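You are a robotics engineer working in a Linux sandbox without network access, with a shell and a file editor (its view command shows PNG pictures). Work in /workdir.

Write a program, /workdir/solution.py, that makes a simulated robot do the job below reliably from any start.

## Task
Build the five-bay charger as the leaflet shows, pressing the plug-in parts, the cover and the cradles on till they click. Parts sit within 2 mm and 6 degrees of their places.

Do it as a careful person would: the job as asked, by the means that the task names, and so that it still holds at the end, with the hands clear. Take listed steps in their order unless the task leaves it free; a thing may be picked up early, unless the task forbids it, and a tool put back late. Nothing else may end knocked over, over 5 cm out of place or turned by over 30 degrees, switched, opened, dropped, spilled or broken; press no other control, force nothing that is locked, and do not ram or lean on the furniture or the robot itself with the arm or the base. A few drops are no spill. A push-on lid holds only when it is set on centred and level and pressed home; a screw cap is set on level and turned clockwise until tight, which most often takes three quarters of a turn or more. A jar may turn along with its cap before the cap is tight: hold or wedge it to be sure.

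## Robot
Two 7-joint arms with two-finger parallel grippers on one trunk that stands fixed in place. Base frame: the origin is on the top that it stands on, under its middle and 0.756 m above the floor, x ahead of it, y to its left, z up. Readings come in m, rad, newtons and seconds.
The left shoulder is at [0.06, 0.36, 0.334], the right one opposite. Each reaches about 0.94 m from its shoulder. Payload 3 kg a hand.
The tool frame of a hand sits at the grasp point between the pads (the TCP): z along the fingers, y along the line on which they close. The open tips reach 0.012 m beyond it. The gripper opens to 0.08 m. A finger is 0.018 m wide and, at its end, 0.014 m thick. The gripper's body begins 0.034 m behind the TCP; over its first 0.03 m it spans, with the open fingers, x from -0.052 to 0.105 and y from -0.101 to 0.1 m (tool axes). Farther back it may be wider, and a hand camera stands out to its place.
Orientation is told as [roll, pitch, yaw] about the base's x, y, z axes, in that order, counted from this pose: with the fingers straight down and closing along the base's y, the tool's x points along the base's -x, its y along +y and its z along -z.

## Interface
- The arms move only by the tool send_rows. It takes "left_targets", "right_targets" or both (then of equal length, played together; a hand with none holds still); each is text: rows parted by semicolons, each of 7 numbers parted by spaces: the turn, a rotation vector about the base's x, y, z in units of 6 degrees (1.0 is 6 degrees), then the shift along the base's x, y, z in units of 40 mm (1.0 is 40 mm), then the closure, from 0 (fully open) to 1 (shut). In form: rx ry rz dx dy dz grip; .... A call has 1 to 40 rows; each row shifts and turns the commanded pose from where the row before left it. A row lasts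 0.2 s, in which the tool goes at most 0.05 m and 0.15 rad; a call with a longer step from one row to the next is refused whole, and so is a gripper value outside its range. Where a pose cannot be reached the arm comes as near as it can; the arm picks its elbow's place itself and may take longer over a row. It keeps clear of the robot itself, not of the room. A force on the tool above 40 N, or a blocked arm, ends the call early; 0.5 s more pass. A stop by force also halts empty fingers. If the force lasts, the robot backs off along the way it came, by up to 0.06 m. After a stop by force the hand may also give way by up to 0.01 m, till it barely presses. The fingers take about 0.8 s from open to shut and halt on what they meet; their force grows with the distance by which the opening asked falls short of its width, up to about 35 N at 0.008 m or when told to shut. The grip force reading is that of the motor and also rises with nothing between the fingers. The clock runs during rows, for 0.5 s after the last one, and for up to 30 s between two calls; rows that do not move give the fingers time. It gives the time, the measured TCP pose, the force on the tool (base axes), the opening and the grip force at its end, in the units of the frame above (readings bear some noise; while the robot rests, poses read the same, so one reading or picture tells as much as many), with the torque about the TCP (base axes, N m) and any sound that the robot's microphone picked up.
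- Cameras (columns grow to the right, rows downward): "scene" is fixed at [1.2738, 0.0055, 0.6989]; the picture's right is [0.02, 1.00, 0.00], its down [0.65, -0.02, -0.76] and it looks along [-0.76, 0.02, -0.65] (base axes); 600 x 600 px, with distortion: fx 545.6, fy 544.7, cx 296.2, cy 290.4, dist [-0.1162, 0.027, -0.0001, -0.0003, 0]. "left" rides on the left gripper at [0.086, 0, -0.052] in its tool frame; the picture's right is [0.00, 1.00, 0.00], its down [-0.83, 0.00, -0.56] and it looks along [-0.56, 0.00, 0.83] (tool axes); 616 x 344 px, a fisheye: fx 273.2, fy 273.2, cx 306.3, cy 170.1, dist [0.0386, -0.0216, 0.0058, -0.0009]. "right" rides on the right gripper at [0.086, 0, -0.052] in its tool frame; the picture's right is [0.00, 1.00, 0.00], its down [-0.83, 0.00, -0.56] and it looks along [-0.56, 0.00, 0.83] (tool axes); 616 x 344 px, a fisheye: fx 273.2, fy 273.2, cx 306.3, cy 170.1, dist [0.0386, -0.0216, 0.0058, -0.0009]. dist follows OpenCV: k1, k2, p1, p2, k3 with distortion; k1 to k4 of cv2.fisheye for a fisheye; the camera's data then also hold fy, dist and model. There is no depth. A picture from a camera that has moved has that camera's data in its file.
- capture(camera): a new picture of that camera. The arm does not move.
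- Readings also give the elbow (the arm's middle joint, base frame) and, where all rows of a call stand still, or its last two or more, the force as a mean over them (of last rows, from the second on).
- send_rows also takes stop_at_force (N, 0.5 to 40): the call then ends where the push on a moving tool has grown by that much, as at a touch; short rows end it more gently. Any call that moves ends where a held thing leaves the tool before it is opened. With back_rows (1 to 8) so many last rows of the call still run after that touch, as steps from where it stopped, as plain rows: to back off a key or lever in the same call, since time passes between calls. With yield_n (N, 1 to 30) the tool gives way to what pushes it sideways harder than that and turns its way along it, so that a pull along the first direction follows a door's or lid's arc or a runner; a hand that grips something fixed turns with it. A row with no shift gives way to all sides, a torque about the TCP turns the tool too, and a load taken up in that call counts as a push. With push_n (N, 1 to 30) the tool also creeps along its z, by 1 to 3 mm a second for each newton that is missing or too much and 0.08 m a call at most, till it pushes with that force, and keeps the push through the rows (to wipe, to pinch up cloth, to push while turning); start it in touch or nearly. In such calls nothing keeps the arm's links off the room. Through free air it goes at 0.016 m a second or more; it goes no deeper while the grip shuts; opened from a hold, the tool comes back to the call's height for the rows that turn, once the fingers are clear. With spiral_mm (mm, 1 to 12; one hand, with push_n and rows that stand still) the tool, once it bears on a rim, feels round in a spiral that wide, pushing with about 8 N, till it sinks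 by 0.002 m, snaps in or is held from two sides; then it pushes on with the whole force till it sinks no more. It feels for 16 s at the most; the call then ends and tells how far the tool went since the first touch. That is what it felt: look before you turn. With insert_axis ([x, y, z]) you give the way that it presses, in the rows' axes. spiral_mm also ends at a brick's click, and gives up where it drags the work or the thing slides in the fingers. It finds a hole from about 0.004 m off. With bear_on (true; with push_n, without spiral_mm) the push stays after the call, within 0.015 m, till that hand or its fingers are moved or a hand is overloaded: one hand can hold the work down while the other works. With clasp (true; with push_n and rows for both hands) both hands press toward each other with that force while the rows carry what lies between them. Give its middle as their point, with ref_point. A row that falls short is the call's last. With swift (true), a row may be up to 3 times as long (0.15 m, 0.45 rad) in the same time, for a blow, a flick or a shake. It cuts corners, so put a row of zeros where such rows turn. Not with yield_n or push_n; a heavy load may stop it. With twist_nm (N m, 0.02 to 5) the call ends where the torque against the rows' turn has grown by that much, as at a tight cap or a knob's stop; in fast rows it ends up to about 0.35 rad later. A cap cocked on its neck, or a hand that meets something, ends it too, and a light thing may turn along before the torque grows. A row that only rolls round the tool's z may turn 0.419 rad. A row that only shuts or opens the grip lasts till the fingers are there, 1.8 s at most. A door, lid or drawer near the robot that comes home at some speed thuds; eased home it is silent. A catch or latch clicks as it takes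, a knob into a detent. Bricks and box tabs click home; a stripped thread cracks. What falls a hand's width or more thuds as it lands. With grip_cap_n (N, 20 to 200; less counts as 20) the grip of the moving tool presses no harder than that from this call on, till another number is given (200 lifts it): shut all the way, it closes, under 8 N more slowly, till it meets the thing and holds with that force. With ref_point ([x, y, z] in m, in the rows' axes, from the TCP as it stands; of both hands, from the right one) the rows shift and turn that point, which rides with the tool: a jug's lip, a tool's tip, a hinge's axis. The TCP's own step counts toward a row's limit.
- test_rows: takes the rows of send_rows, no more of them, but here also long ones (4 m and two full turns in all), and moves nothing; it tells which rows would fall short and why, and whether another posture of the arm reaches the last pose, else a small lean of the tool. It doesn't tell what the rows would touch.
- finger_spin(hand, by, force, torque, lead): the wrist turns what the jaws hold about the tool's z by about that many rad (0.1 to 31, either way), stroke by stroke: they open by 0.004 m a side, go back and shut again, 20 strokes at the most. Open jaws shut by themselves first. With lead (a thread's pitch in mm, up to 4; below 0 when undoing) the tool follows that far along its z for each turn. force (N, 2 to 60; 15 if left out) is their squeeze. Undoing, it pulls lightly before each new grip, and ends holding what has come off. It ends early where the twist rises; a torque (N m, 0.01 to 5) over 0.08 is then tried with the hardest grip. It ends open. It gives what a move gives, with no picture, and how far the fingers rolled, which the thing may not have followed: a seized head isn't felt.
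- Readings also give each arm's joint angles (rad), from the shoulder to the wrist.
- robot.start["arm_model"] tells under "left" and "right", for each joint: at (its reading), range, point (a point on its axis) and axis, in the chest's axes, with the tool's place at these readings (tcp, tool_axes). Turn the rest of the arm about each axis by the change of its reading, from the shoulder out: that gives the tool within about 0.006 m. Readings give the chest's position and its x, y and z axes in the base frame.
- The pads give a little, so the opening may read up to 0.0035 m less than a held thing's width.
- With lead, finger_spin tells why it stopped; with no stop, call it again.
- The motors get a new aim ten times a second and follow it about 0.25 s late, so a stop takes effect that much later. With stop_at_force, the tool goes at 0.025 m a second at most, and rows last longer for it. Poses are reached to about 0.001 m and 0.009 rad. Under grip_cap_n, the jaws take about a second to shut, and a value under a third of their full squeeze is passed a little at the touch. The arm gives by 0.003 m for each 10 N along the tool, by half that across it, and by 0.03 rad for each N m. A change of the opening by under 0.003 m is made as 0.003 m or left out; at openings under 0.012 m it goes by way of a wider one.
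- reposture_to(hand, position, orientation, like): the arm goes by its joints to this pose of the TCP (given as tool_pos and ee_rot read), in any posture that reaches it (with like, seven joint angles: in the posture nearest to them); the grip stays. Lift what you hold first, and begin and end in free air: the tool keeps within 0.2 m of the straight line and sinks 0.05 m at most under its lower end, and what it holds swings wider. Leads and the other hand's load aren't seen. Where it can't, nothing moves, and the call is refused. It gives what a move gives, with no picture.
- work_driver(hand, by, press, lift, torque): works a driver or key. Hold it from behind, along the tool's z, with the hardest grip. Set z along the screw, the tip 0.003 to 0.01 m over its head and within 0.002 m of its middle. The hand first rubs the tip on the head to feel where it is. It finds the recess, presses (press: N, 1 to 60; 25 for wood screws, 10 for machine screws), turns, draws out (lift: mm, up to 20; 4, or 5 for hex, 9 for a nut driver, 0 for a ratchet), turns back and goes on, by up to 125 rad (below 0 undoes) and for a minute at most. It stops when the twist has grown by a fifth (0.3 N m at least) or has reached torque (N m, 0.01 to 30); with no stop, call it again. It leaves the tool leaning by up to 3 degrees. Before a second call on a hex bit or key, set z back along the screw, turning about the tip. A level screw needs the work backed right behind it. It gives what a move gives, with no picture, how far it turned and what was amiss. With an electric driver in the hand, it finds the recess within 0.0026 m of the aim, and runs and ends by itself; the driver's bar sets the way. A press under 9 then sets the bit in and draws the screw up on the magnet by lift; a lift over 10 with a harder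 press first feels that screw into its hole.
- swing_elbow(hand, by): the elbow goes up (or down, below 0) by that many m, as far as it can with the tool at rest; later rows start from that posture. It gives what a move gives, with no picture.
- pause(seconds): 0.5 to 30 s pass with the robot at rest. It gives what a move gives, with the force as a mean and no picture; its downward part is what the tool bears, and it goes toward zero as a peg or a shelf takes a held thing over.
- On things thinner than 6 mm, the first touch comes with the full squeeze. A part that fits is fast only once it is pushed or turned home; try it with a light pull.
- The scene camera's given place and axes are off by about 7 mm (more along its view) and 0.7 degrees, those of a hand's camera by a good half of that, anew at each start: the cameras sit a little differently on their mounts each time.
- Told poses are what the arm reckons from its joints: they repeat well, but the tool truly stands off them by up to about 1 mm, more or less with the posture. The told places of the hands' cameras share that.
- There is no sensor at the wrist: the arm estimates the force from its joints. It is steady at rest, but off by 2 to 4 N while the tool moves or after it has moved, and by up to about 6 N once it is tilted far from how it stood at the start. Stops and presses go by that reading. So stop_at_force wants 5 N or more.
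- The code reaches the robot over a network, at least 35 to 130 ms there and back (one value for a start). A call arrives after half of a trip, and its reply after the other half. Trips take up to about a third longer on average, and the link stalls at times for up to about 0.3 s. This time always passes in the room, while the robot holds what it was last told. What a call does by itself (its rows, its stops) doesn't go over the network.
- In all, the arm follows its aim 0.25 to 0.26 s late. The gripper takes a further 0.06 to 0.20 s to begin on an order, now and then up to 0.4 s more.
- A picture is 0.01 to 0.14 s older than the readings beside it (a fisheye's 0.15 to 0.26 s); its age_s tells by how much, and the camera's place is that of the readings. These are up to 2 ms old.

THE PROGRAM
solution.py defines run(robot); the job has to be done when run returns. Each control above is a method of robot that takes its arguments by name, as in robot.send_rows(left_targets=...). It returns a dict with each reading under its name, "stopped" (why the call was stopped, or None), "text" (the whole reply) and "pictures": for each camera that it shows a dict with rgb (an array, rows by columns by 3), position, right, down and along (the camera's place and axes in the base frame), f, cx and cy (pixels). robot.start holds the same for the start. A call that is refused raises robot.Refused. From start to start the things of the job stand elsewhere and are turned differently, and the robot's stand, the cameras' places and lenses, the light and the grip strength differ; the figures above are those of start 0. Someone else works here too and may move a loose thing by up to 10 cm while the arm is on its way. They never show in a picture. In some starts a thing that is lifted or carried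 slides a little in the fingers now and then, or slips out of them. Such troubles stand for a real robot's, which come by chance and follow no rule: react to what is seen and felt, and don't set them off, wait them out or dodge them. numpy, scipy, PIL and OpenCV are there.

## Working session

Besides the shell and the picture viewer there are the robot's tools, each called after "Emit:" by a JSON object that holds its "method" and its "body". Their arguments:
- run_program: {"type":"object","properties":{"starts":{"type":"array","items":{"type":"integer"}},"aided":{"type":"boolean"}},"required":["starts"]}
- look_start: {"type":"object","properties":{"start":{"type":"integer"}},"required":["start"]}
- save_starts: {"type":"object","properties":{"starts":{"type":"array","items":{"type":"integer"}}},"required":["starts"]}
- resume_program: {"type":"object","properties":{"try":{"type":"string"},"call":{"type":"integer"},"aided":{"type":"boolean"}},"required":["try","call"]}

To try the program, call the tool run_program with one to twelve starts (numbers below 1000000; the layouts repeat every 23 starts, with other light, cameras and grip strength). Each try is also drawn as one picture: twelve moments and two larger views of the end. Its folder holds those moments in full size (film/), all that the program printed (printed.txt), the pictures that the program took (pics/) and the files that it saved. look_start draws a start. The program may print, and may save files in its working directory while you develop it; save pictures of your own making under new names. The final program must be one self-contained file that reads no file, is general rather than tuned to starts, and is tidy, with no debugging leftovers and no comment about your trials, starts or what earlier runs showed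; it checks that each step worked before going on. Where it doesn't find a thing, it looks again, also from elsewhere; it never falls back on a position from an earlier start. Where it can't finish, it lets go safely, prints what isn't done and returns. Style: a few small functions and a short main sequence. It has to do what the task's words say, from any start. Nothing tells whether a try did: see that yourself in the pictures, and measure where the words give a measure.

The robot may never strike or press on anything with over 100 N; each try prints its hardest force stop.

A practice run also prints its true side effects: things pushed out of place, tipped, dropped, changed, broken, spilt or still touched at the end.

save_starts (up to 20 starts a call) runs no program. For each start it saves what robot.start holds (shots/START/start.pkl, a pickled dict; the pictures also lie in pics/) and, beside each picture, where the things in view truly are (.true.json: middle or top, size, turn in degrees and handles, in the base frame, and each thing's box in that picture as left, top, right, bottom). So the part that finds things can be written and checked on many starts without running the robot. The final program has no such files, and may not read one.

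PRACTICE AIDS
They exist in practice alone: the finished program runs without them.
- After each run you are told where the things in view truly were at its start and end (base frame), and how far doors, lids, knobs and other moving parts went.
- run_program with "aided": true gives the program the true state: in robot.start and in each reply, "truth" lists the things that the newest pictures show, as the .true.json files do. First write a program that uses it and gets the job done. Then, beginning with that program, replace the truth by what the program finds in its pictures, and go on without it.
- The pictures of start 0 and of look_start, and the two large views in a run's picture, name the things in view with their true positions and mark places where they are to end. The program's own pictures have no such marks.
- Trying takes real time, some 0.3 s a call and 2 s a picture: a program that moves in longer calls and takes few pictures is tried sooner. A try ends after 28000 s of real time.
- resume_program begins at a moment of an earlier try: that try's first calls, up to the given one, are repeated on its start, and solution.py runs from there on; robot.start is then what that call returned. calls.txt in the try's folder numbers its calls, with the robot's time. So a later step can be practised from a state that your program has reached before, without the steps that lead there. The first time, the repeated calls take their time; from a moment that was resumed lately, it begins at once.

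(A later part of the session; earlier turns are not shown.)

```bash
cd /workdir && ls && ls runs 2>/dev/null | tail -20; wc -l src/*.py
```

```text
__pycache__
camlib.py
dev
mont.py
pics
runs
shots
solution.py
src
src_bak1
src_bak2
src_bak3
src_bak4
src_bak5
start0
tab.py
v
030_start2308
030_start2309
030_start2310
030_start2311
030_start2312
030_start2313
030_start2314
031_start2307
031_start2308
031_start2309
031_start2314
032_start2308
033_start2315
033_start2316
033_start2317
033_start2318
033_start2319
033_start2320
033_start2321
033_start2322
  120 src/10_geometry.py
  167 src/20_models.py
  185 src/30_vision.py
  138 src/40_arm.py
   81 src/50_finding.py
  161 src/55_parts.py
  194 src/60_bench.py
  146 src/70_planning.py
  275 src/80_skills.py
 1467 total
```

```bash
cd /workdir && cat src/60_bench.py src/40_arm.py
```

```text
# ---------------------------------------------------------------- moving and looking about the bench

DOWN = pose(turn=Y * np.pi)
AREA = np.array([(-470, 440), (-170, 325)])  # the tray and the table round it


class Bench:
    """The arms and what they know of their surroundings, all kept in the kit's frame."""

    def __init__(self, robot):
        self.robot, self.arms = robot, [Arm(robot, "left"), Arm(robot, "right")]
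        self.kit, self.landmarks = np.eye(4), [Thing(shape) for shape in LANDMARKS]
        self.workers, self.room, self.loose, self.built = [], [], [], []

    def things(self, but=None):
        return [thing for thing in self.landmarks + self.built + self.loose if thing is not but]

    def host(self, part):
        return next(thing for thing in self.things() if thing.shape is part.host)

    def free_seats(self, part):
        return [seat for seat in part.seats
                if not any(thing.shape is part and norm((thing.pose - seat)[:, 3]) < 20 for thing in self.built)]

    def missing(self, part, least=-1):
        """How many such parts are neither built in nor found with more than the least merit."""
        return len(self.free_seats(part)) - sum(thing.shape is part and thing.merit > least for thing in self.loose)

    def tool(self, arm):
        return inv(self.kit) @ arm.tool

    def clearance(self, arm, joints, riders, things):
        """For each posture, the least gap between the things and what rides on the tool, or the arm and anything."""
        things, body = things + self.room, apply(inv(self.kit), arm.body(joints))
        return np.minimum(room_for(riders, inv(self.kit) @ arm.tools(joints), things, 15),
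                          (gaps(body, {*things, *self.things()}, 90) - BALLS[:, 4]).min(1))

    def postures(self, arm, tools):
        """Postures for tool poses, with the elbow swung aside where it would come near the room, and their strains."""
        joints, strains, left = np.zeros((len(tools), 7)), np.full(len(tools), np.inf), np.arange(len(tools))
        for swivel in (0, -0.5, 0.5):
            if len(left):
                trial, strain = arm.solve(self.kit @ tools[left], swivel=swivel)
                room = self.clearance(arm, trial, WRIST, [])
                strain += np.where(room > 4, 0.08 * (15 - room) ** 2, np.inf)
                better = (strain < strains[left]) | (swivel == 0)
                joints[left[better]], strains[left[better]], left = trial[better], strain[better], left[room < 13]
        return joints, strains

    def route(self, arm, joints):
        """Postures that lead to the given one, lifted or swerving as far as it takes to keep clear of everything."""
        ends, riders = np.array([arm.joints, joints]), WRIST + fingers(arm.opening) + arm.load
        things = self.things() + [thing for other in self.arms if other is not arm
                                  for thing in placed(self.tool(other), WRIST + fingers(other.opening))]
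        margin, options = self.clearance(arm, ends, riders, things).min() - 1, []
        lifted = [[arm.solve(raised(arm.tools(end[None])[0], lift)[None], end)[0][0] for end in ends]
                  for lift in (40, 90, 160, 260)]
        detours = [np.mean(lifted[2], 0) + np.eye(7)[0] * swerve for swerve in (0.25, -0.25)] + [arm.parked]
        for way in [[]] + lifted + [[lifted[2][0], detour, lifted[2][1]] for detour in detours]:
            path = np.concatenate([np.linspace(a, b, int(abs(b - a) @ (30, 30, 20, 20, 10, 10, 8)) + 2)
                                   for a, b in zip([arm.joints] + way, way + [joints])])
            room = self.clearance(arm, path, riders, things)
            if room.min() > max(margin, 1):
                return way + [joints]
            if room.min() > min(margin, 1):
                options.append((((15 - room) ** 3).sum(), way))
        if not options:
            raise Trouble(f"there is no clear way for the {arm.side} arm")
        return min(options, key=lambda option: option[0])[1] + [joints]

    def travel(self, arm, joints):
        """Take an arm to a posture, with the other one parked."""
        if abs(arm.joints - joints).max() < 0.1 and joints is arm.parked:
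            return
        for other in self.arms:
            if other is not arm and joints is not arm.parked:
                self.travel(other, other.parked)
        for posture in self.route(arm, joints):
            arm.swing(posture)

    def approach(self, arm, tool, above):
        """Take the tool to a pose above another, in a posture from which it can go on down."""
        self.travel(arm, arm.solve((self.kit @ above)[None], self.postures(arm, tool[None])[0][0])[0][0])

    def snap(self, arm):
        """A picture from an arm's camera, placed where the arm reckons it to be."""
        picture = self.robot.capture(camera=arm.side)["pictures"][arm.side]
        hand = placed(inv(arm.mount), fingers(arm.opening, FINGER) + WRIST[:1])
        return View(picture, self.tool(arm) @ arm.mount, hand)

    def vantage(self, target, height, arms):
        """An arm, and three postures from which its camera sees the target from about that high."""
        spots = np.array([(-0.6, -0.5, 1), (-0.25, 0, 1), (-0.6, 0.5, 1)])
        choices = list(itertools.product(np.arange(12) * 30 * DEG, (0, 0.4, 0.8), (0, 25, 60)))
        tools = np.array([pose(target, Z * heading) @ DOWN @ pose(turn=Y * tilt)
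                          @ pose(-MOUNT[:3, 3] - spot * (height + more))
                          for heading, tilt, more in choices for spot in spots])
        options = []
        for arm in arms:
            joints, strain = arm.solve(self.kit @ tools)
            for (_, tilt, more), trio, strains in zip(choices, joints.reshape(-1, 3, 7), strain.reshape(-1, 3)):
                effort = abs(np.diff(np.r_[[arm.joints], trio], axis=0)).max(1).sum()
                options.append((strains.max() + tilt + more / 30 + 0.3 * effort + 3 * self.arms.index(arm), arm, trio))
        for cost, arm, trio in sorted(options, key=lambda option: option[0]):
            if cost < np.inf and self.clearance(arm, trio, WRIST + fingers(80), self.things()).min() > 14:
                return arm, trio
        raise Trouble("no camera can be brought to look there")

    def look(self, arm):
        """A picture placed by the landmarks in it, which also tells where the kit stands now."""
        view = self.snap(arm)
        anchor(view, self.landmarks, spread(0.12, 0.5), self.things() + placed(self.tool(arm), arm.load))
        here = pose(view.eye)
        self.kit = levelled(arm.tool @ arm.mount @ inv(view.pose) @ here) @ inv(here)
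        return view

    def views(self, target, height):
        arm, trio = self.vantage(np.array(target, float), height, self.workers)
        views = []
        for joints in trio:
            self.travel(arm, joints)
            arm.grip(80)
            views.append(self.look(arm))
        return views


def find_bench(bench):
    """Park the arms, and find the kit and what stands about it."""
    for arm in bench.arms:
        arm.move(raised(arm.tool, 420 - arm.tool[2, 3]), 40)
        arm.swing(arm.parked)
    for camera in ("scene", "right", "left", "scene"):
        picture = bench.robot.capture(camera=camera)["pictures"][camera]
        score, kit = find_kit(View(picture, told_pose(picture)))
        view = View(picture, inv(kit) @ told_pose(picture))
        sure, leaflet = find_leaflet(view)
        if min(score, sure) > 0.45:
            bench.kit = levelled(kit)
            bench.room = [leaflet, Thing(TABLE), Thing(OUT_OF_BOUNDS), Thing(STAND, inv(bench.kit))]
            return
    raise Trouble("the kit is nowhere to be seen")


def calibrate(bench):
    """Measure the camera's mount on each arm that reaches the base, the nearer arm first."""
    bench.workers = []
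    for arm in sorted(bench.arms, key=lambda arm: norm(arm.pivots[0] - bench.kit[:3, 3])):
        try:
            views, tools = [], []
            for target, height in (((0, 40, 0), 230), ((0, -10, 0), 130)):
                for joints in bench.vantage(np.array(target), height, [arm])[1]:
                    bench.travel(arm, joints)
                    arm.grip(80)
                    views.append(bench.snap(arm))
                    tools.append(arm.tool)
        except Trouble:
            continue
        mount, kit, misfit = find_mount(views, tools, bench.kit)
        note("cal", arm.side, misfit, offset(MOUNT, mount), offset(bench.kit, kit))
        if misfit < 2:
            arm.mount, bench.kit = mount, bench.kit if bench.workers else kit
            bench.workers.append(arm)
    if not bench.workers:
        raise Trouble("neither hand's camera finds the base")


def survey(bench, height, mirages=()):
    """Find the parts that are not built in yet, passing over the mirages; first the kit, unless it is where it was."""
    if not bench.workers or agreement(bench.landmarks[1], bench.views((150, 0, 0), 200), bench.things()) < 0.3:
        find_bench(bench)
        calibrate(bench)
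    views = []
    for spot in ((0, 40, 0), (-240, 130, 0), (-240, -30, 0), (240, -30, 0), (240, 130, 0)):
        with contextlib.suppress(Trouble):
            views += bench.views(spot, height)
    bench.loose = []
    for part in (BOARD, COVER, CRADLE, INLET, BLOCK, BAR, MODULE):
        known = bench.things() + bench.room[:1] + [thing for thing in mirages if thing.shape is part.solid]
        bench.loose += find_parts(part, bench.missing(part), AREA, views, known, 0.33)
    note("survey", *[(t.shape.name, t.middle.round(), round(t.merit, 2)) for t in bench.loose])


def inspect(bench, part, spot, span, height):
    """Look about a spot, and replace what is known of such parts there by what is seen. Returns those."""
    views = bench.views(spot, height)
    guesses = [thing for thing in bench.loose if thing.shape is part and abs(thing.middle - spot)[:2].max() <= span]
    bench.loose = [thing for thing in bench.loose if thing not in guesses]
    area = np.clip(spot[:2, None] + (-span, span), AREA[:, :1], AREA[:, 1:])
    found = find_parts(part, max(bench.missing(part), 1), area, views, bench.things() + bench.room[:1], 0.4, guesses)
    bench.loose += found
    note("inspect", part.name, spot, span, *[(t.middle.round(1), round(t.merit, 2)) for t in found])
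    return found


# ---------------------------------------------------------------- an arm

# Balls round the right arm stretched straight up, from its shoulder: link, x, y, z, radius.
BALLS = np.array([(1, 0, 0, 130, 65), (1, 0, 0, 230, 60), (2, 82, -50, 316, 68), (2, 82, 50, 316, 68),
                  (3, 0, 0, 400, 60), (3, 0, 0, 470, 60), (4, 0, 45, 520, 55), (4, 0, 85, 580, 40),
                  (4, 0, 90, 635, 40), (4, 0, 72, 700, 58), (5, 0, 0, 700, 55), (5, -85, 0, 670, 52),
                  (5, -85, 0, 715, 52), (6, -88, 0, 770, 50), (6, -133, -45, 782, 30)])


class Trouble(Exception):
    """A step did not go as meant."""


class Arm:
    """An arm's kinematics, its latest readings and its simple moves."""

    def __init__(self, robot, side):
        self.robot, self.side, self.mount = robot, side, MOUNT
        self.load, self.width, self.source, self.clicked = [], 0, None, False
        model, chest = robot.start["arm_model"][side], np.array(robot.start["chest position"])
        self.limits = np.array(model["range"]).T
        self.axes, self.pivots = unit(np.array(model["axis"])), (model["point"] + chest) * 1000
        stretch = self.links(-np.array([model["at"]]))[0]
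        self.axes = np.einsum("jab,jb->ja", stretch[:, :3, :3], self.axes)
        self.pivots = np.array([apply(link, pivot) for link, pivot in zip(stretch, self.pivots)])
        self.stretched = stretch[-1] @ pose((model["tcp"] + chest) * 1000, np.transpose(model["tool_axes"]))
        self.balls = self.pivots[0] + BALLS[:, 1:4] * (1, 1 if side == "right" else -1, 1)
        self.parked = np.array([0.35 if side == "right" else 0, -0.3, 0, 1.5, 0, 1.94, 0])
        self.read(robot.start)
        self.jaws = min(self.opening, 80)

    def links(self, joints):
        """For each posture, how each link has moved from the stretched arm."""
        moves = np.tile(np.eye(4), (len(joints), 7, 1, 1))
        for j, (axis, pivot) in enumerate(zip(self.axes, self.pivots)):
            cross, angle = np.cross(np.eye(3), axis), joints[:, j, None, None]
            moves[:, j, :3, :3] += np.sin(angle) * cross + (1 - np.cos(angle)) * (cross @ cross)
            moves[:, j, :3, 3] = pivot - moves[:, j, :3, :3] @ pivot
            if j:
                moves[:, j] = moves[:, j - 1] @ moves[:, j]
        return moves

    def tools(self, joints):
        return self.links(joints)[:, -1] @ self.stretched

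    def body(self, joints):
        links = self.links(joints)[:, BALLS[:, 0]]
        return np.einsum("njab,jb->nja", links[..., :3, :3], self.balls) + links[..., :3, 3]

    def solve(self, goals, start=None, swivel=0):
        """Elbow-up postures for the tool poses, and the strain of each, which is infinite if out of reach."""
        joints = np.tile([0, 0.4, 0, 1.8, 0, 0.9, 0] if start is None else start, (len(goals), 1))
        if start is None:
            way = goals[:, :3, 3] - 200 * goals[:, :3, 2] - self.pivots[0]
            joints[:, 0] = np.arctan2(way[:, 1], way[:, 0]) * self.axes[0, 2]
        for turn in range(26):
            links = self.links(joints)
            tools = links[:, -1] @ self.stretched
            axes, pivots = (np.einsum("njab,jb->nja", links[..., :3, :3], v) for v in (self.axes, self.pivots))
            levers = tools[:, None, :3, 3] - pivots - links[..., :3, 3]
            effect = np.concatenate([axes * 300, np.cross(axes, levers)], 2)
            twist = Rotation.from_matrix(goals[:, :3, :3] @ tools[:, :3, :3].mT).as_rotvec()
            miss = np.c_[twist * 300, (goals - tools)[:, :3, 3]]
            relax = (swivel - joints) * (0, 0, 0.6, 0, 0.3 * (swivel == 0), 0, 0) * (turn < 21 and start is None)
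            rest = miss - np.einsum("nj,nja->na", relax, effect)
            step = relax + (effect @ np.linalg.solve(effect.mT @ effect + 200 * np.eye(6), rest[..., None]))[..., 0]
            joints += step / np.maximum(1, abs(step[:, :6]).max(1, keepdims=True) / 0.4)
            joints[:, :6] = np.clip(joints[:, :6], *self.limits[:, :6])
            joints[:, 3] = np.maximum(joints[:, 3], 0.6)
        if start is None:
            joints[:, 6] -= np.round((joints[:, 6] - self.limits[:, 6].mean()) / (2 * np.pi)) * 2 * np.pi
        spare = np.minimum(joints - self.limits[0], self.limits[1] - joints)
        spare[:, 3] = np.minimum(spare[:, 3], joints[:, 3] - 0.5)
        strain = (np.maximum(0, 1 - spare / 0.5) ** 2).sum(1) * 3 + 0.3 * joints[:, 2] ** 2 + 0.15 * joints[:, 4] ** 2
        return joints, np.where((norm(miss, axis=1) < 1) & (spare.min(1) > 0.1), strain, np.inf)

    def read(self, reply):
        turn = Rotation.from_euler("xyz", reply[self.side + "_ee_rot"]).as_matrix() * (-1, 1, -1)
        self.reply, self.tool = reply, pose(np.array(reply[self.side + "_tool_pos"]) * 1000, turn)
        self.joints, self.force = np.array(reply[self.side + "_joint angles"]), np.array(reply[self.side + "_ft_force"])
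        self.opening, heard = reply[self.side + "_opening"] * 1000, str(reply.get("heard"))
        if "snap" in heard or "pop" in heard:
            self.clicked = heard.rfind("snap") > heard.rfind("pop")
        if self.load and self.opening < self.width - 5:
            raise Trouble(f"the {self.load.pop().shape.name} slipped out of the fingers")
        return not reply["stopped"]

    def rows(self, step, count, **options):
        """Send the same step so many times. Returns whether nothing stopped the arm."""
        row = " ".join(f"{value:.5f}" for value in (*step[:3] / (6 * DEG), *step[3:] / 40, 1 - self.jaws / 80))
        try:
            return self.read(self.robot.send_rows(**{self.side + "_targets": ";".join([row] * count)}, **options))
        except self.robot.Refused as refusal:
            raise Trouble(f"the {self.side} arm refused a move: {refusal}")

    def move(self, goal, pace=20, **options):
        """Go straight to a pose, by at most pace mm a row. Returns whether it got there."""
        step = offset(self.tool, goal)
        count = min(40, int(max(norm(step[:3]) / 0.1, norm(step[3:]) / pace)) + 1)
        return self.rows(step / count, count, **options) and norm((self.tool - goal)[:3, 3]) < 4

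    def push(self, force, way=-Z, **options):
        """Push, and then relax where the tool has got to. Returns the force that it met."""
        self.rows(np.zeros(6), 12, push_n=force, insert_axis=unit(way).tolist(), **options)
        met = self.force
        if not self.reposture(self.tool, self.joints):
            self.rows(np.zeros(6), 12, push_n=1, insert_axis=unit(way).tolist())
        return met

    def reposture(self, goal, joints):
        """Returns whether the robot took the order."""
        turn = Rotation.from_matrix(goal[:3, :3] * (-1, 1, -1)).as_euler("xyz")
        try:
            reply = self.robot.reposture_to(hand=self.side, position=(goal[:3, 3] / 1000).tolist(),
                                            orientation=turn.tolist(), like=joints.tolist())
        except self.robot.Refused:
            return False
        if not self.read(reply):
            raise Trouble(reply["stopped"])
        return True

    def swing(self, joints):
        """Go by the joints to a posture, in stages so short that the robot has little choice of way."""
        span, goal = abs(joints - self.joints).max(), self.tools(joints[None])[0]
        if span < 1.1 and self.reposture(goal, joints):
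            return
        if span > 0.3:
            self.swing((self.joints + joints) / 2)
            self.swing(joints)
        elif not self.move(goal):
            raise Trouble(f"the {self.side} arm can't get there")

    def grip(self, jaws):
        if abs(min(jaws, 80) - self.jaws) > 0.5:
            self.jaws = min(jaws, 80)
            self.rows(np.zeros(6), 1)
```

```bash
cd /workdir && cat src/70_planning.py src/80_skills.py
```

```text
# ---------------------------------------------------------------- planning grasps

SHIFTS = np.array([(x, 0, z) for x in (-12, -9, -6.5, -4.5, -3, -1.5, 0, 1.5, 3, 4.5, 6.5, 9, 12)
                   for z in range(-16, -1)])  # of the tool from the middle of a handle
TAKING, LEAVING = 8, 4  # how much wider than a part the fingers stand
Move = collections.namedtuple("Move", "arm shove grasp width spare goal")


@functools.cache
def grasps_of(part):
    """Tool poses on a part, by turn and shift, the width gripped for each turn, and how poor each hold is."""
    pad = np.array([(x, 0, z) for x in np.arange(-7.75, 8, 0.5) for z in np.arange(-5.25, 12, 0.5)])
    grasps, widths, touch, costs = [], [], [], []
    for (limits,), axes in part.handles:
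        for axis, angle, flip in itertools.product(axes, range(0, 360, 10), (0, np.pi)):
            turn = pose(np.mean(limits, 1), np.c_[np.cross(axis, np.roll(axis, 1)), axis, np.roll(axis, 1)]) \
                @ pose(turn=Y * angle * DEG) @ pose(turn=Z * flip)
            grasps.append(turn @ [pose(shift) for shift in SHIFTS])
            widths.append(np.ptp(limits, axis=1) @ axis)
            touch.append((distance(np.array([limits]), apply(turn, pad + SHIFTS[:, None])) < 0).mean(1))
            clear = room_for(fingers(widths[-1] + 6), grasps[-1], [Thing(part)], 2) > 1.4
            costs.append(np.where(clear, 0.04 * abs(SHIFTS[:, 0]), np.inf))
    return np.array(grasps), np.array(widths), 2 * np.sqrt(np.max(touch) / np.maximum(touch, 1e-9)) + costs


def cramp(part, frame, things, spare, shunned=()):
    """For each grasp of a part in this pose, the cost of its tilt and of its nearness to things."""
    grasps, widths, poor = grasps_of(part)
    costs, tools = np.full(poor.shape, np.inf, np.float32), frame @ grasps
    for width in set(widths[widths + spare <= 80]):
        chosen = (widths[:, None] == width) & (tools[..., 2, 2] < -0.55) & (poor < 1.5 * poor.min(1, keepdims=True) + 6)
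        swept = [finger for wider in (*np.arange(-2, spare, 28), spare) for finger in fingers(width + wider)]
        room = np.min([room_for(swept, tools[chosen], things, 2.5), room_for(WRIST, tools[chosen], things, 5.5) - 3,
                       room_for(WRIST, tools[chosen], shunned, 10.5) - 8], 0)
        costs[chosen] = np.where(room > 0.5, 0.6 * (2.5 - room) ** 2 + 2 * (1 + tools[chosen, 2, 2]), np.inf)
    return costs


def effort(bench, tools, wanted):
    """For each arm and wanted tool pose, the strain on the arm; infinite if out of reach or near the room's things."""
    costs = np.full((len(bench.workers), *wanted.shape), np.inf, np.float32)
    for n, arm in enumerate(bench.workers):
        costs[n, wanted] = bench.postures(arm, tools[wanted])[1] + n
    return costs


def free_spots(bench, thing):
    """A few places on the tray, well apart, with room to set the thing down."""
    cells = grid(np.arange(-300, 301, 20), np.arange(-40, 181, 20)).reshape(-1, 3)
    room = gaps(cells + 4 * Z, [other for other in bench.things(thing) if other.shape is not TRAY], 70)
    score = room - 0.1 * abs(norm(apply(bench.kit, cells) - bench.workers[0].pivots[0], axis=1) - 600)
    spots = []
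    while len(spots) < 3 and room[score.argmax()] > thing.shape.radius + 15:
        spots.append(cells[score.argmax()])
        score[norm(cells - spots[-1], axis=1) < 130] -= 100
    return spots


def others_loose(bench, thing):
    return [Thing(other.shape.solid, other.pose) for other in bench.loose if other is not thing]


def stations(bench, thing, seats):
    """The seats, the free nests and the poses to rest a thing in on the tray, and the toll of each hold at each."""
    part, loose, spots = thing.shape, others_loose(bench, thing), free_spots(bench, thing)
    frames = seats + [pose((x, y, 8)) @ twin for x, y in NESTS for twin in part.twins
                      if part.host is BOARD and gaps(np.array([(x, y, 10)]), loose, 15)[0] > 14]
    cramps = [cramp(part, frame, bench.things(thing) + bench.room, LEAVING if n < len(seats) else TAKING, loose)
              for n, frame in enumerate(frames)]
    on_tray = slice(len(frames), None)
    for up in part.rests if spots else ():
        rests = [lying(part, up, heading * DEG) for heading in range(0, 360, 30)]
        rests = [pose(spot - Z * apply(rest, part.hull)[:, 2].min()) @ rest for spot in spots for rest in rests]
        frames += rests
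        cramps += [cramp(part, rests[0], [Thing(TRAY)], TAKING)] * len(rests)
    frames, cramps = np.array(frames), np.array(cramps)
    tools, wanted = frames[:, None] @ grasps_of(part)[0][:, len(SHIFTS) // 2], cramps.min(2) < np.inf
    things, free = loose + [other for other in bench.things(thing) if other.shape is not TRAY], wanted[on_tray]
    free[free] = room_for(WRIST + fingers(40), tools[on_tray][free], things, 9) > 8
    return frames, cramps[:, None] + effort(bench, tools, wanted).swapaxes(0, 1)[..., None]


def landings(toll):
    """A station's tolls, for a part that is put down there a step askew one way, true, and askew the other way."""
    turns = np.arange(toll.shape[1]).reshape(-1, 36, 2)
    return np.array([toll[:, np.roll(turns, step, 1).ravel()] + abs(step) for step in (-1, 0, 1)])


def ways_on(part, tolls, seat_count):
    """The cost of finishing, for each station and hold that the part may be put down with."""
    costs = tolls.copy()
    for cost in costs[seat_count:]:
        cost[:] = landings(cost).min(0)
    to_go = np.float32([0] * seat_count + [np.inf] * (len(tolls) - seat_count))
    for _ in range(5):
        onward = functools.reduce(np.minimum, map(np.add, costs, to_go)) + np.float32(grasps_of(part)[2] + 2)
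        to_go = np.minimum(to_go, [(toll + onward).min() for toll in tolls])
    costs += to_go[:, None, None, None]
    return costs


def shoves(thing):
    """The thing's pose, then those that closing jaws can twist or slide it into; each with the jaws' spare width."""
    part, middle = thing.shape, thing.pose @ pose(thing.shape.middle)
    steps = [np.r_[Z * twist / part.radius, 0, 0, 0] for twist in (0, 4, -4, 8, -8, 12, -12)]
    steps += [np.r_[0, 0, 0, axis * by] for axis in thing.pose[:3, :3].T if abs(axis[2]) < 0.05 for by in (25, -25)]
    for step in steps:
        start = nudged(middle, step) @ pose(-part.middle)
        sizes = abs(apply(inv(start) @ thing.pose, part.hull) - part.middle).max(0)
        yield start, round(TAKING + 2 * (sizes - part.high + part.middle).max())


def plan(bench, thing, seats, setbacks):
    """The first move of the easiest way into one of the seats, setting the part down to grip it anew where need be.

    A part may be set down one step askew, from where it settles flat. One that the jaws have shoved is
    only put down on the side that it lay on. After setbacks, chance helps to choose among similar ways.
    """
    part, (grasps, widths, poor) = thing.shape, grasps_of(thing.shape)
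    frames, tolls = stations(bench, thing, seats)
    chance, vary, options = np.random.default_rng(setbacks), min(0.7 * setbacks, 3), []
    tolls += vary * chance.random((*tolls.shape[:3], 1), np.float32)
    onward = ways_on(part, tolls, len(seats))
    for start, spare in shoves(thing):
        aside = norm(np.cross(part.middle - apply(inv(start), thing.middle), grasps[:, :1, :3, 1]), axis=2) > 1
        totals = onward.min(0) + poor + min(spare - TAKING, 6) + np.where(aside, np.inf, 0) \
            + cramp(part, start, bench.things(thing) + bench.room, spare, others_loose(bench, thing))
        totals += effort(bench, start @ grasps, totals.min(0) < np.inf)
        totals += 2 * vary * chance.random((*totals.shape[:2], 1))
        hold = np.unravel_index(totals.argmin(), totals.shape)
        options.append((totals[hold], start, spare, *hold, onward[(..., *hold)].argmin()))
        if options[0][0] < 20:
            break
        onward[:len(seats)] = onward[frames[:, 2, :3] @ thing.pose[2, :3] < 0.9] = np.inf
    cost, start, spare, arm, turn, shift, station = min(options, key=lambda option: option[0])
    if cost == np.inf:
        raise Trouble(f"there is no way to grip the {part.name}")
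    goal, step = frames[station], landings(tolls[station])[:, arm, turn, shift].argmin()
    if station >= len(seats) and step != 1:
        foot = pose((*apply(goal, part.middle)[:2], apply(goal, part.hull)[:, 2].min() + 3))
        axis = (goal @ grasps[turn - turn % 2, shift])[:3, 1]
        goal = raised(foot @ pose(turn=axis * (1 - step) * 10 * DEG) @ inv(foot) @ goal, 1)
    note("plan", cost + 2, bench.workers[arm].side, widths[turn], SHIFTS[shift], "twist", spare - TAKING, "tilt", [round(np.arccos(-(f @ grasps[turn, shift])[2, 2] * 0.99999) / DEG) for f in (thing.pose, frames[station], goal)], goal[:3, 3], goal[2, :3])
    return Move(bench.workers[arm], inv(thing.pose) @ start, grasps[turn, shift], widths[turn], spare, goal)


# ---------------------------------------------------------------- handling a part

def hover(tool, height):
    """The tool drawn up in the plane of its pads."""
    return pose(unit(Z - tool[:3, 1] * tool[2, 1]) * height) @ tool


def locate(bench, part, near, setbacks):
    """A loose part of this kind, measured from close by: the nearest to a spot, or after setbacks another."""
    mirages = []
    for search in range(4):
        lost = bench.missing(part) > 0
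        if lost and search < 2:
            with contextlib.suppress(Trouble):
                inspect(bench, part, near, 130, 200)
        if lost and bench.missing(part, 0.58) > 0 or search > 1 or (search, setbacks % 4) == (0, 3):
            survey(bench, 210 - 20 * search, mirages)
        known = sorted((t for t in bench.loose if t.shape is part), key=lambda t: norm(t.middle - near))
        if known:
            guess = known[(search == 0) * (setbacks // 2) % len(known)]
            near = guess.middle
            with contextlib.suppress(Trouble):
                if found := inspect(bench, part, near, 16, part.overlook + 8 * (setbacks % 3)):
                    return found[0]
            mirages.append(Thing(part.solid, guess.pose))
    raise Trouble(f"no loose {part.name} is to be seen")


def take_hold(bench, thing, move):
    """Close the fingers on a thing. Returns its pose in the tool's frame."""
    part, arm, others, tool = thing.shape, move.arm, bench.things(thing), thing.pose @ move.shove @ move.grasp
    arm.width = move.width
    arm.grip(move.width + move.spare)
    bench.approach(arm, tool, hover(tool, 25))
    view = bench.look(arm)
    seen, _ = fit([(view, thing)], thing.pose, spread(0.5, 0.5), others)
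    note("last look", o6(thing.pose, seen), merit(Thing(part, seen), [view], others), thing.merit, len(view.edges(thing, others)))
    if len(view.edges(thing, others)) > 20 and merit(Thing(part, seen), [view], others) < 0.25:
        raise Trouble(f"the {part.name} no longer lies where it was")
    if not arm.move(bench.kit @ seen @ move.shove @ move.grasp, 4, stop_at_force=8):
        raise Trouble(f"the fingers met something beside the {part.name}")
    arm.grip(0)
    miss = offset(inv(move.grasp), inv(bench.tool(arm)) @ seen @ move.shove)
    note("gripped", arm.width, arm.opening, miss[3:], arm.force)
    if not -4 < arm.opening - move.width < min(1 + move.spare - TAKING, 8):
        raise Trouble(f"the fingers missed the {part.name}")
    return nudged(inv(move.grasp), miss * (0, 1, 0, 1, 0, 1))


def pick(bench, thing, move):
    move.arm.load, move.arm.source = [Thing(thing.shape, take_hold(bench, thing, move))], thing.pose @ move.shove
    bench.loose.remove(thing)
    move.arm.move(raised(move.arm.tool, 30), 6)


def release(bench, arm):
    """Let go and lift the hand clear."""
    bench.loose += placed(bench.tool(arm), arm.load)
    arm.load = []
    arm.grip(max(arm.width, arm.opening) + LEAVING)
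    arm.move(hover(arm.tool, 35), 7)


def check_load(bench, arm, view):
    """Measure anew where the part sits in the fingers. It counts as having slid down if that fits clearly better."""
    tool, things = view.pose @ inv(arm.mount), bench.things()
    options = [thing for slide in (0, 2.5, 5, 7.5) for thing in placed(hover(tool, -slide), arm.load)]
    sight = unit(options[0].middle - view.eye)
    prior = spread((0.2, 0.1, 0.2), (1, 0.3, 0.1), np.c_[np.cross(tool[:3, 1], sight), tool[:3, 1], sight])
    for thing in options:
        thing.pose, _ = fit([(view, thing)], thing.pose, prior, things)
        thing.merit = merit(thing, [view], things) + 0.19 * (thing is options[0])
    note("load", o6(arm.load[0].pose, inv(tool) @ surest(options).pose), merit(surest(options), [view], things), arm.opening, truth_gap(bench, surest(options)), "SLID" * (surest(options) is not options[0]))
    arm.load = placed(inv(tool), [surest(options)])


def on_host(bench, host, view, held=()):
    """Place a view by what a part goes into alone, since that has some play."""
    anchor(view, [host], spread((0.12, 0.12, 0.5), (1, 1, 0.3)), bench.things() + list(held))
    return view


def line_up(bench, arm, goal, host, slacks):
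    """Bring the part just over its goal, looking till it is within the next slack. Returns the tool's goal."""
    part, home = arm.load[0].shape, goal @ inv(arm.load[0].pose)
    bench.approach(arm, home, raised(home, part.depth + 15))
    for slack in slacks:
        view = on_host(bench, host, bench.look(arm), placed(bench.tool(arm), arm.load))
        check_load(bench, arm, view)
        miss = offset(view.pose @ inv(arm.mount) @ arm.load[0].pose, raised(goal, part.depth + 3))
        home = arm.tool @ arm.mount @ inv(view.pose) @ goal @ inv(arm.load[0].pose)
        note("line", miss * np.r_[[1 / DEG] * 3, 1, 1, 1], agreement(host, [view], bench.things() + placed(bench.tool(arm), arm.load)))
        if max(norm(miss[3:5]), abs(miss[2]) * part.radius, abs(miss[5]) / 3) < slack:
            break
        arm.move(raised(home, part.depth + 3), 4, stop_at_force=8)
    return home


def set_down(bench, arm, rest):
    home = line_up(bench, arm, rest, bench.landmarks[1], (1, 1))
    arm.move(raised(arm.tool, (home - arm.tool)[2, 3] + 0.5), 1, stop_at_force=7)
    note("set", o6(home, arm.tool), arm.force)
    release(bench, arm)


def press(arm):
    """Press down till it clicks, aiming against the arm's sideways give so as to keep the push straight."""
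    way = 0.25 * unit((arm.pivots[0] - arm.tool[:3, 3]) * (1, 1, 0)) - Z
    for newtons, options in ((20, {}), (30, {}), (30, {}), (30, {"spiral_mm": 1.5}), (30, {})):
        force = arm.push(newtons, way, **options)
        note("push", o6(_HOME[0], arm.tool), force, arm.clicked, way)
        if arm.clicked:
            break
        way += np.clip(0.02 * force, -0.15, 0.15) * (1, 1, 0)


def insert(bench, arm, seat):
    """Lower the part into its seat, feeling round for the way in if it catches, press it home and let go."""
    part = arm.load[0].shape
    home, arm.clicked = line_up(bench, arm, seat, bench.host(part), (0.5, 0.5, 0.6, 0.8, 1, 1.2)), False
    arm.move(raised(arm.tool, (home - arm.tool)[2, 3] - 1), 0.8, stop_at_force=10)
    note("down", o6(home, arm.tool), arm.force, _HOME.insert(0, home) or "")
    if (arm.tool - home)[2, 3] > 0.6 * part.depth:
        arm.push(12, spiral_mm=3)
        note("spiral", o6(home, arm.tool), arm.force)
    if (arm.tool - home)[2, 3] > part.depth - 1 and not arm.clicked:
        raise Trouble(f"the {part.name} does not go into its seat")
    if part.snaps:
        press(arm)
    else:
        arm.push(10)
        note("push", o6(home, arm.tool), arm.force)
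    if arm.clicked:
        arm.load = []
        bench.built.append(Thing(part, seat))
    release(bench, arm)


def sits_right(bench, thing, seat):
    """Measure a part at its seat from close by. Returns whether it is well within what is allowed."""
    part, others, thing.pose = thing.shape, bench.things(thing), seat
    views = [on_host(bench, bench.host(part), view) for view in bench.views(thing.middle, part.overlook)]
    seen = surest(way(part, seat, views, others, True) for way in (refine, settle))
    thing.pose, miss = seen.pose, offset(seat @ pose(part.middle), seen.pose @ pose(part.middle))
    note("SEATED", part.name, miss * np.r_[[1 / DEG] * 3, 1, 1, 1], seen.merit)
    return seen.merit > 0.35 and norm(miss[:3]) < 4 * DEG and norm(miss[3:]) < 1.8 and abs(miss[1]) * part.radius < 2


def true_up(bench, thing):
    """Check a part that has clicked in. If it leans, grip it where it is and press it straight."""
    seat = thing.pose
    for attempt in range(3):
        try:
            if sits_right(bench, thing, seat):
                return
            move = plan(bench, thing, [seat], attempt)
            held = take_hold(bench, thing, move)
            upright = pose(thing.pose[:3, 3] * Z + seat[:3, 3] * (1, 1, 0), seat[:3, :3])
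            move.arm.move(bench.kit @ upright @ inv(held), 1, stop_at_force=15)
            press(move.arm)
            release(bench, move.arm)
        except Trouble as trouble:
            recover(bench, trouble)
        finally:
            thing.pose = seat
    print(f"A {thing.shape.name} has clicked in, but may not sit straight.")


def pinch_back(bench, x):
    """Pinch the block at x towards the base's back wall, rocking it till the two are as near as they should be."""
    tools = pose((x, BASE.high[1] / 2, 27.3)) @ DOWN @ BLOCK.twins
    strains = effort(bench, tools, np.ones(2, bool))
    if strains.min() == np.inf:
        raise Trouble("the end of the circuit board is out of reach")
    arm, tool = bench.workers[strains.argmin() // 2], tools[strains.argmin() % 2]
    arm.width = BASE.high[1]
    arm.grip(arm.width + 12)
    bench.approach(arm, tool, hover(tool, 30))
    bench.look(arm)
    arm.move(bench.kit @ tool, 4, stop_at_force=8)
    arm.grip(arm.width - 8)
    middle, pin = arm.tool, bench.kit @ pose((x, -14, 14))
    for rock in (4 * DEG, -4 * DEG) * 15:
        note("pinch", x, o6(tool, bench.tool(arm)), arm.opening, arm.force)
        if arm.opening < arm.width - 0.7:
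            break
        arm.move(pin @ pose(turn=X * rock) @ inv(pin) @ middle, stop_at_force=25)
    release(bench, arm)


def centre_board(bench):
    """Check that pressing has not wedged an end of the board forward, where its block would miss the cradle."""
    board, seat = bench.host(BLOCK), BOARD.seats[0]
    for _ in range(4):
        try:
            sits_right(bench, board, seat)
            x, y, _ = min(apply(board.pose, [X * BAYS[0], X * BAYS[-1]]), key=lambda end: end[1])
            note("board end", x, y)
            if y > -1.3:
                return
            pinch_back(bench, x)
        except Trouble as trouble:
            recover(bench, trouble)
        finally:
            board.pose = seat
    print("The circuit board may not sit straight.")


def recover(bench, trouble):
    """Put back what is held, and lift the hands clear."""
    note("TROUBLE", trouble)
    print(f"Setback: {trouble}.")
    for arm in bench.workers:
        with contextlib.suppress(Trouble):
            if arm.load:
                arm.move(raised(arm.tool, 20), 5)
                set_down(bench, arm, arm.source)
        with contextlib.suppress(Trouble):
            if arm.load:
                arm.move(raised(arm.tool, -bench.tool(arm)[2, 3]), 1, stop_at_force=6)
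        with contextlib.suppress(Trouble):
            if bench.tool(arm)[2, 3] < 70:
                release(bench, arm)


def build_in(bench, part):
    """Bring one more part of this kind into a seat."""
    seats = [seat @ twin for seat in bench.free_seats(part) for twin in part.twins]
    near, count, setbacks, moves = np.zeros(3), len(bench.built), 0, 0
    while len(bench.built) == count:
        if setbacks > 8 or moves > 16:
            raise Trouble(f"a {part.name} could not be built in")
        move = None
        try:
            thing = locate(bench, part, near, setbacks)
            near = thing.middle
            move = plan(bench, thing, seats, setbacks + moves // 4)
            pick(bench, thing, move)
            near, moves = move.goal[:3, 3], moves + 1
            if not any(np.allclose(move.goal, seat) for seat in seats):
                set_down(bench, move.arm, move.goal)
                setbacks = 0
                continue
            insert(bench, move.arm, move.goal)
            if not move.arm.clicked:
                if part.snaps or not sits_right(bench, bench.loose[-1], move.goal):
                    raise Trouble(f"the {part.name} is not home")
                bench.built.append(Thing(bench.loose.pop().shape, move.goal))
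        except Trouble as trouble:
            if move and bench.missing(part) > 0:
                near = bench.tool(move.arm)[:3, 3] * (1, 1, 0)
            setbacks += 1
            recover(bench, trouble)
    if part.snaps:
        true_up(bench, bench.built[-1])


def run(robot):
    bench, steps = Bench(robot), (INLET, BAR, BOARD, MODULE, BLOCK, COVER, CRADLE)
    try:
        survey(bench, 230)
        for part in steps:
            while bench.free_seats(part):
                build_in(bench, part)
            if part is BLOCK:
                centre_board(bench)
        print("The charger is built.")
    except Trouble as trouble:
        left = [f"{len(bench.free_seats(part))} {part.name}" for part in steps if bench.free_seats(part)]
        print(f"Stopped, as {trouble}. Not built in: {', '.join(left)}.")
    for arm in bench.workers:
        with contextlib.suppress(Trouble):
            bench.travel(arm, arm.parked)
```

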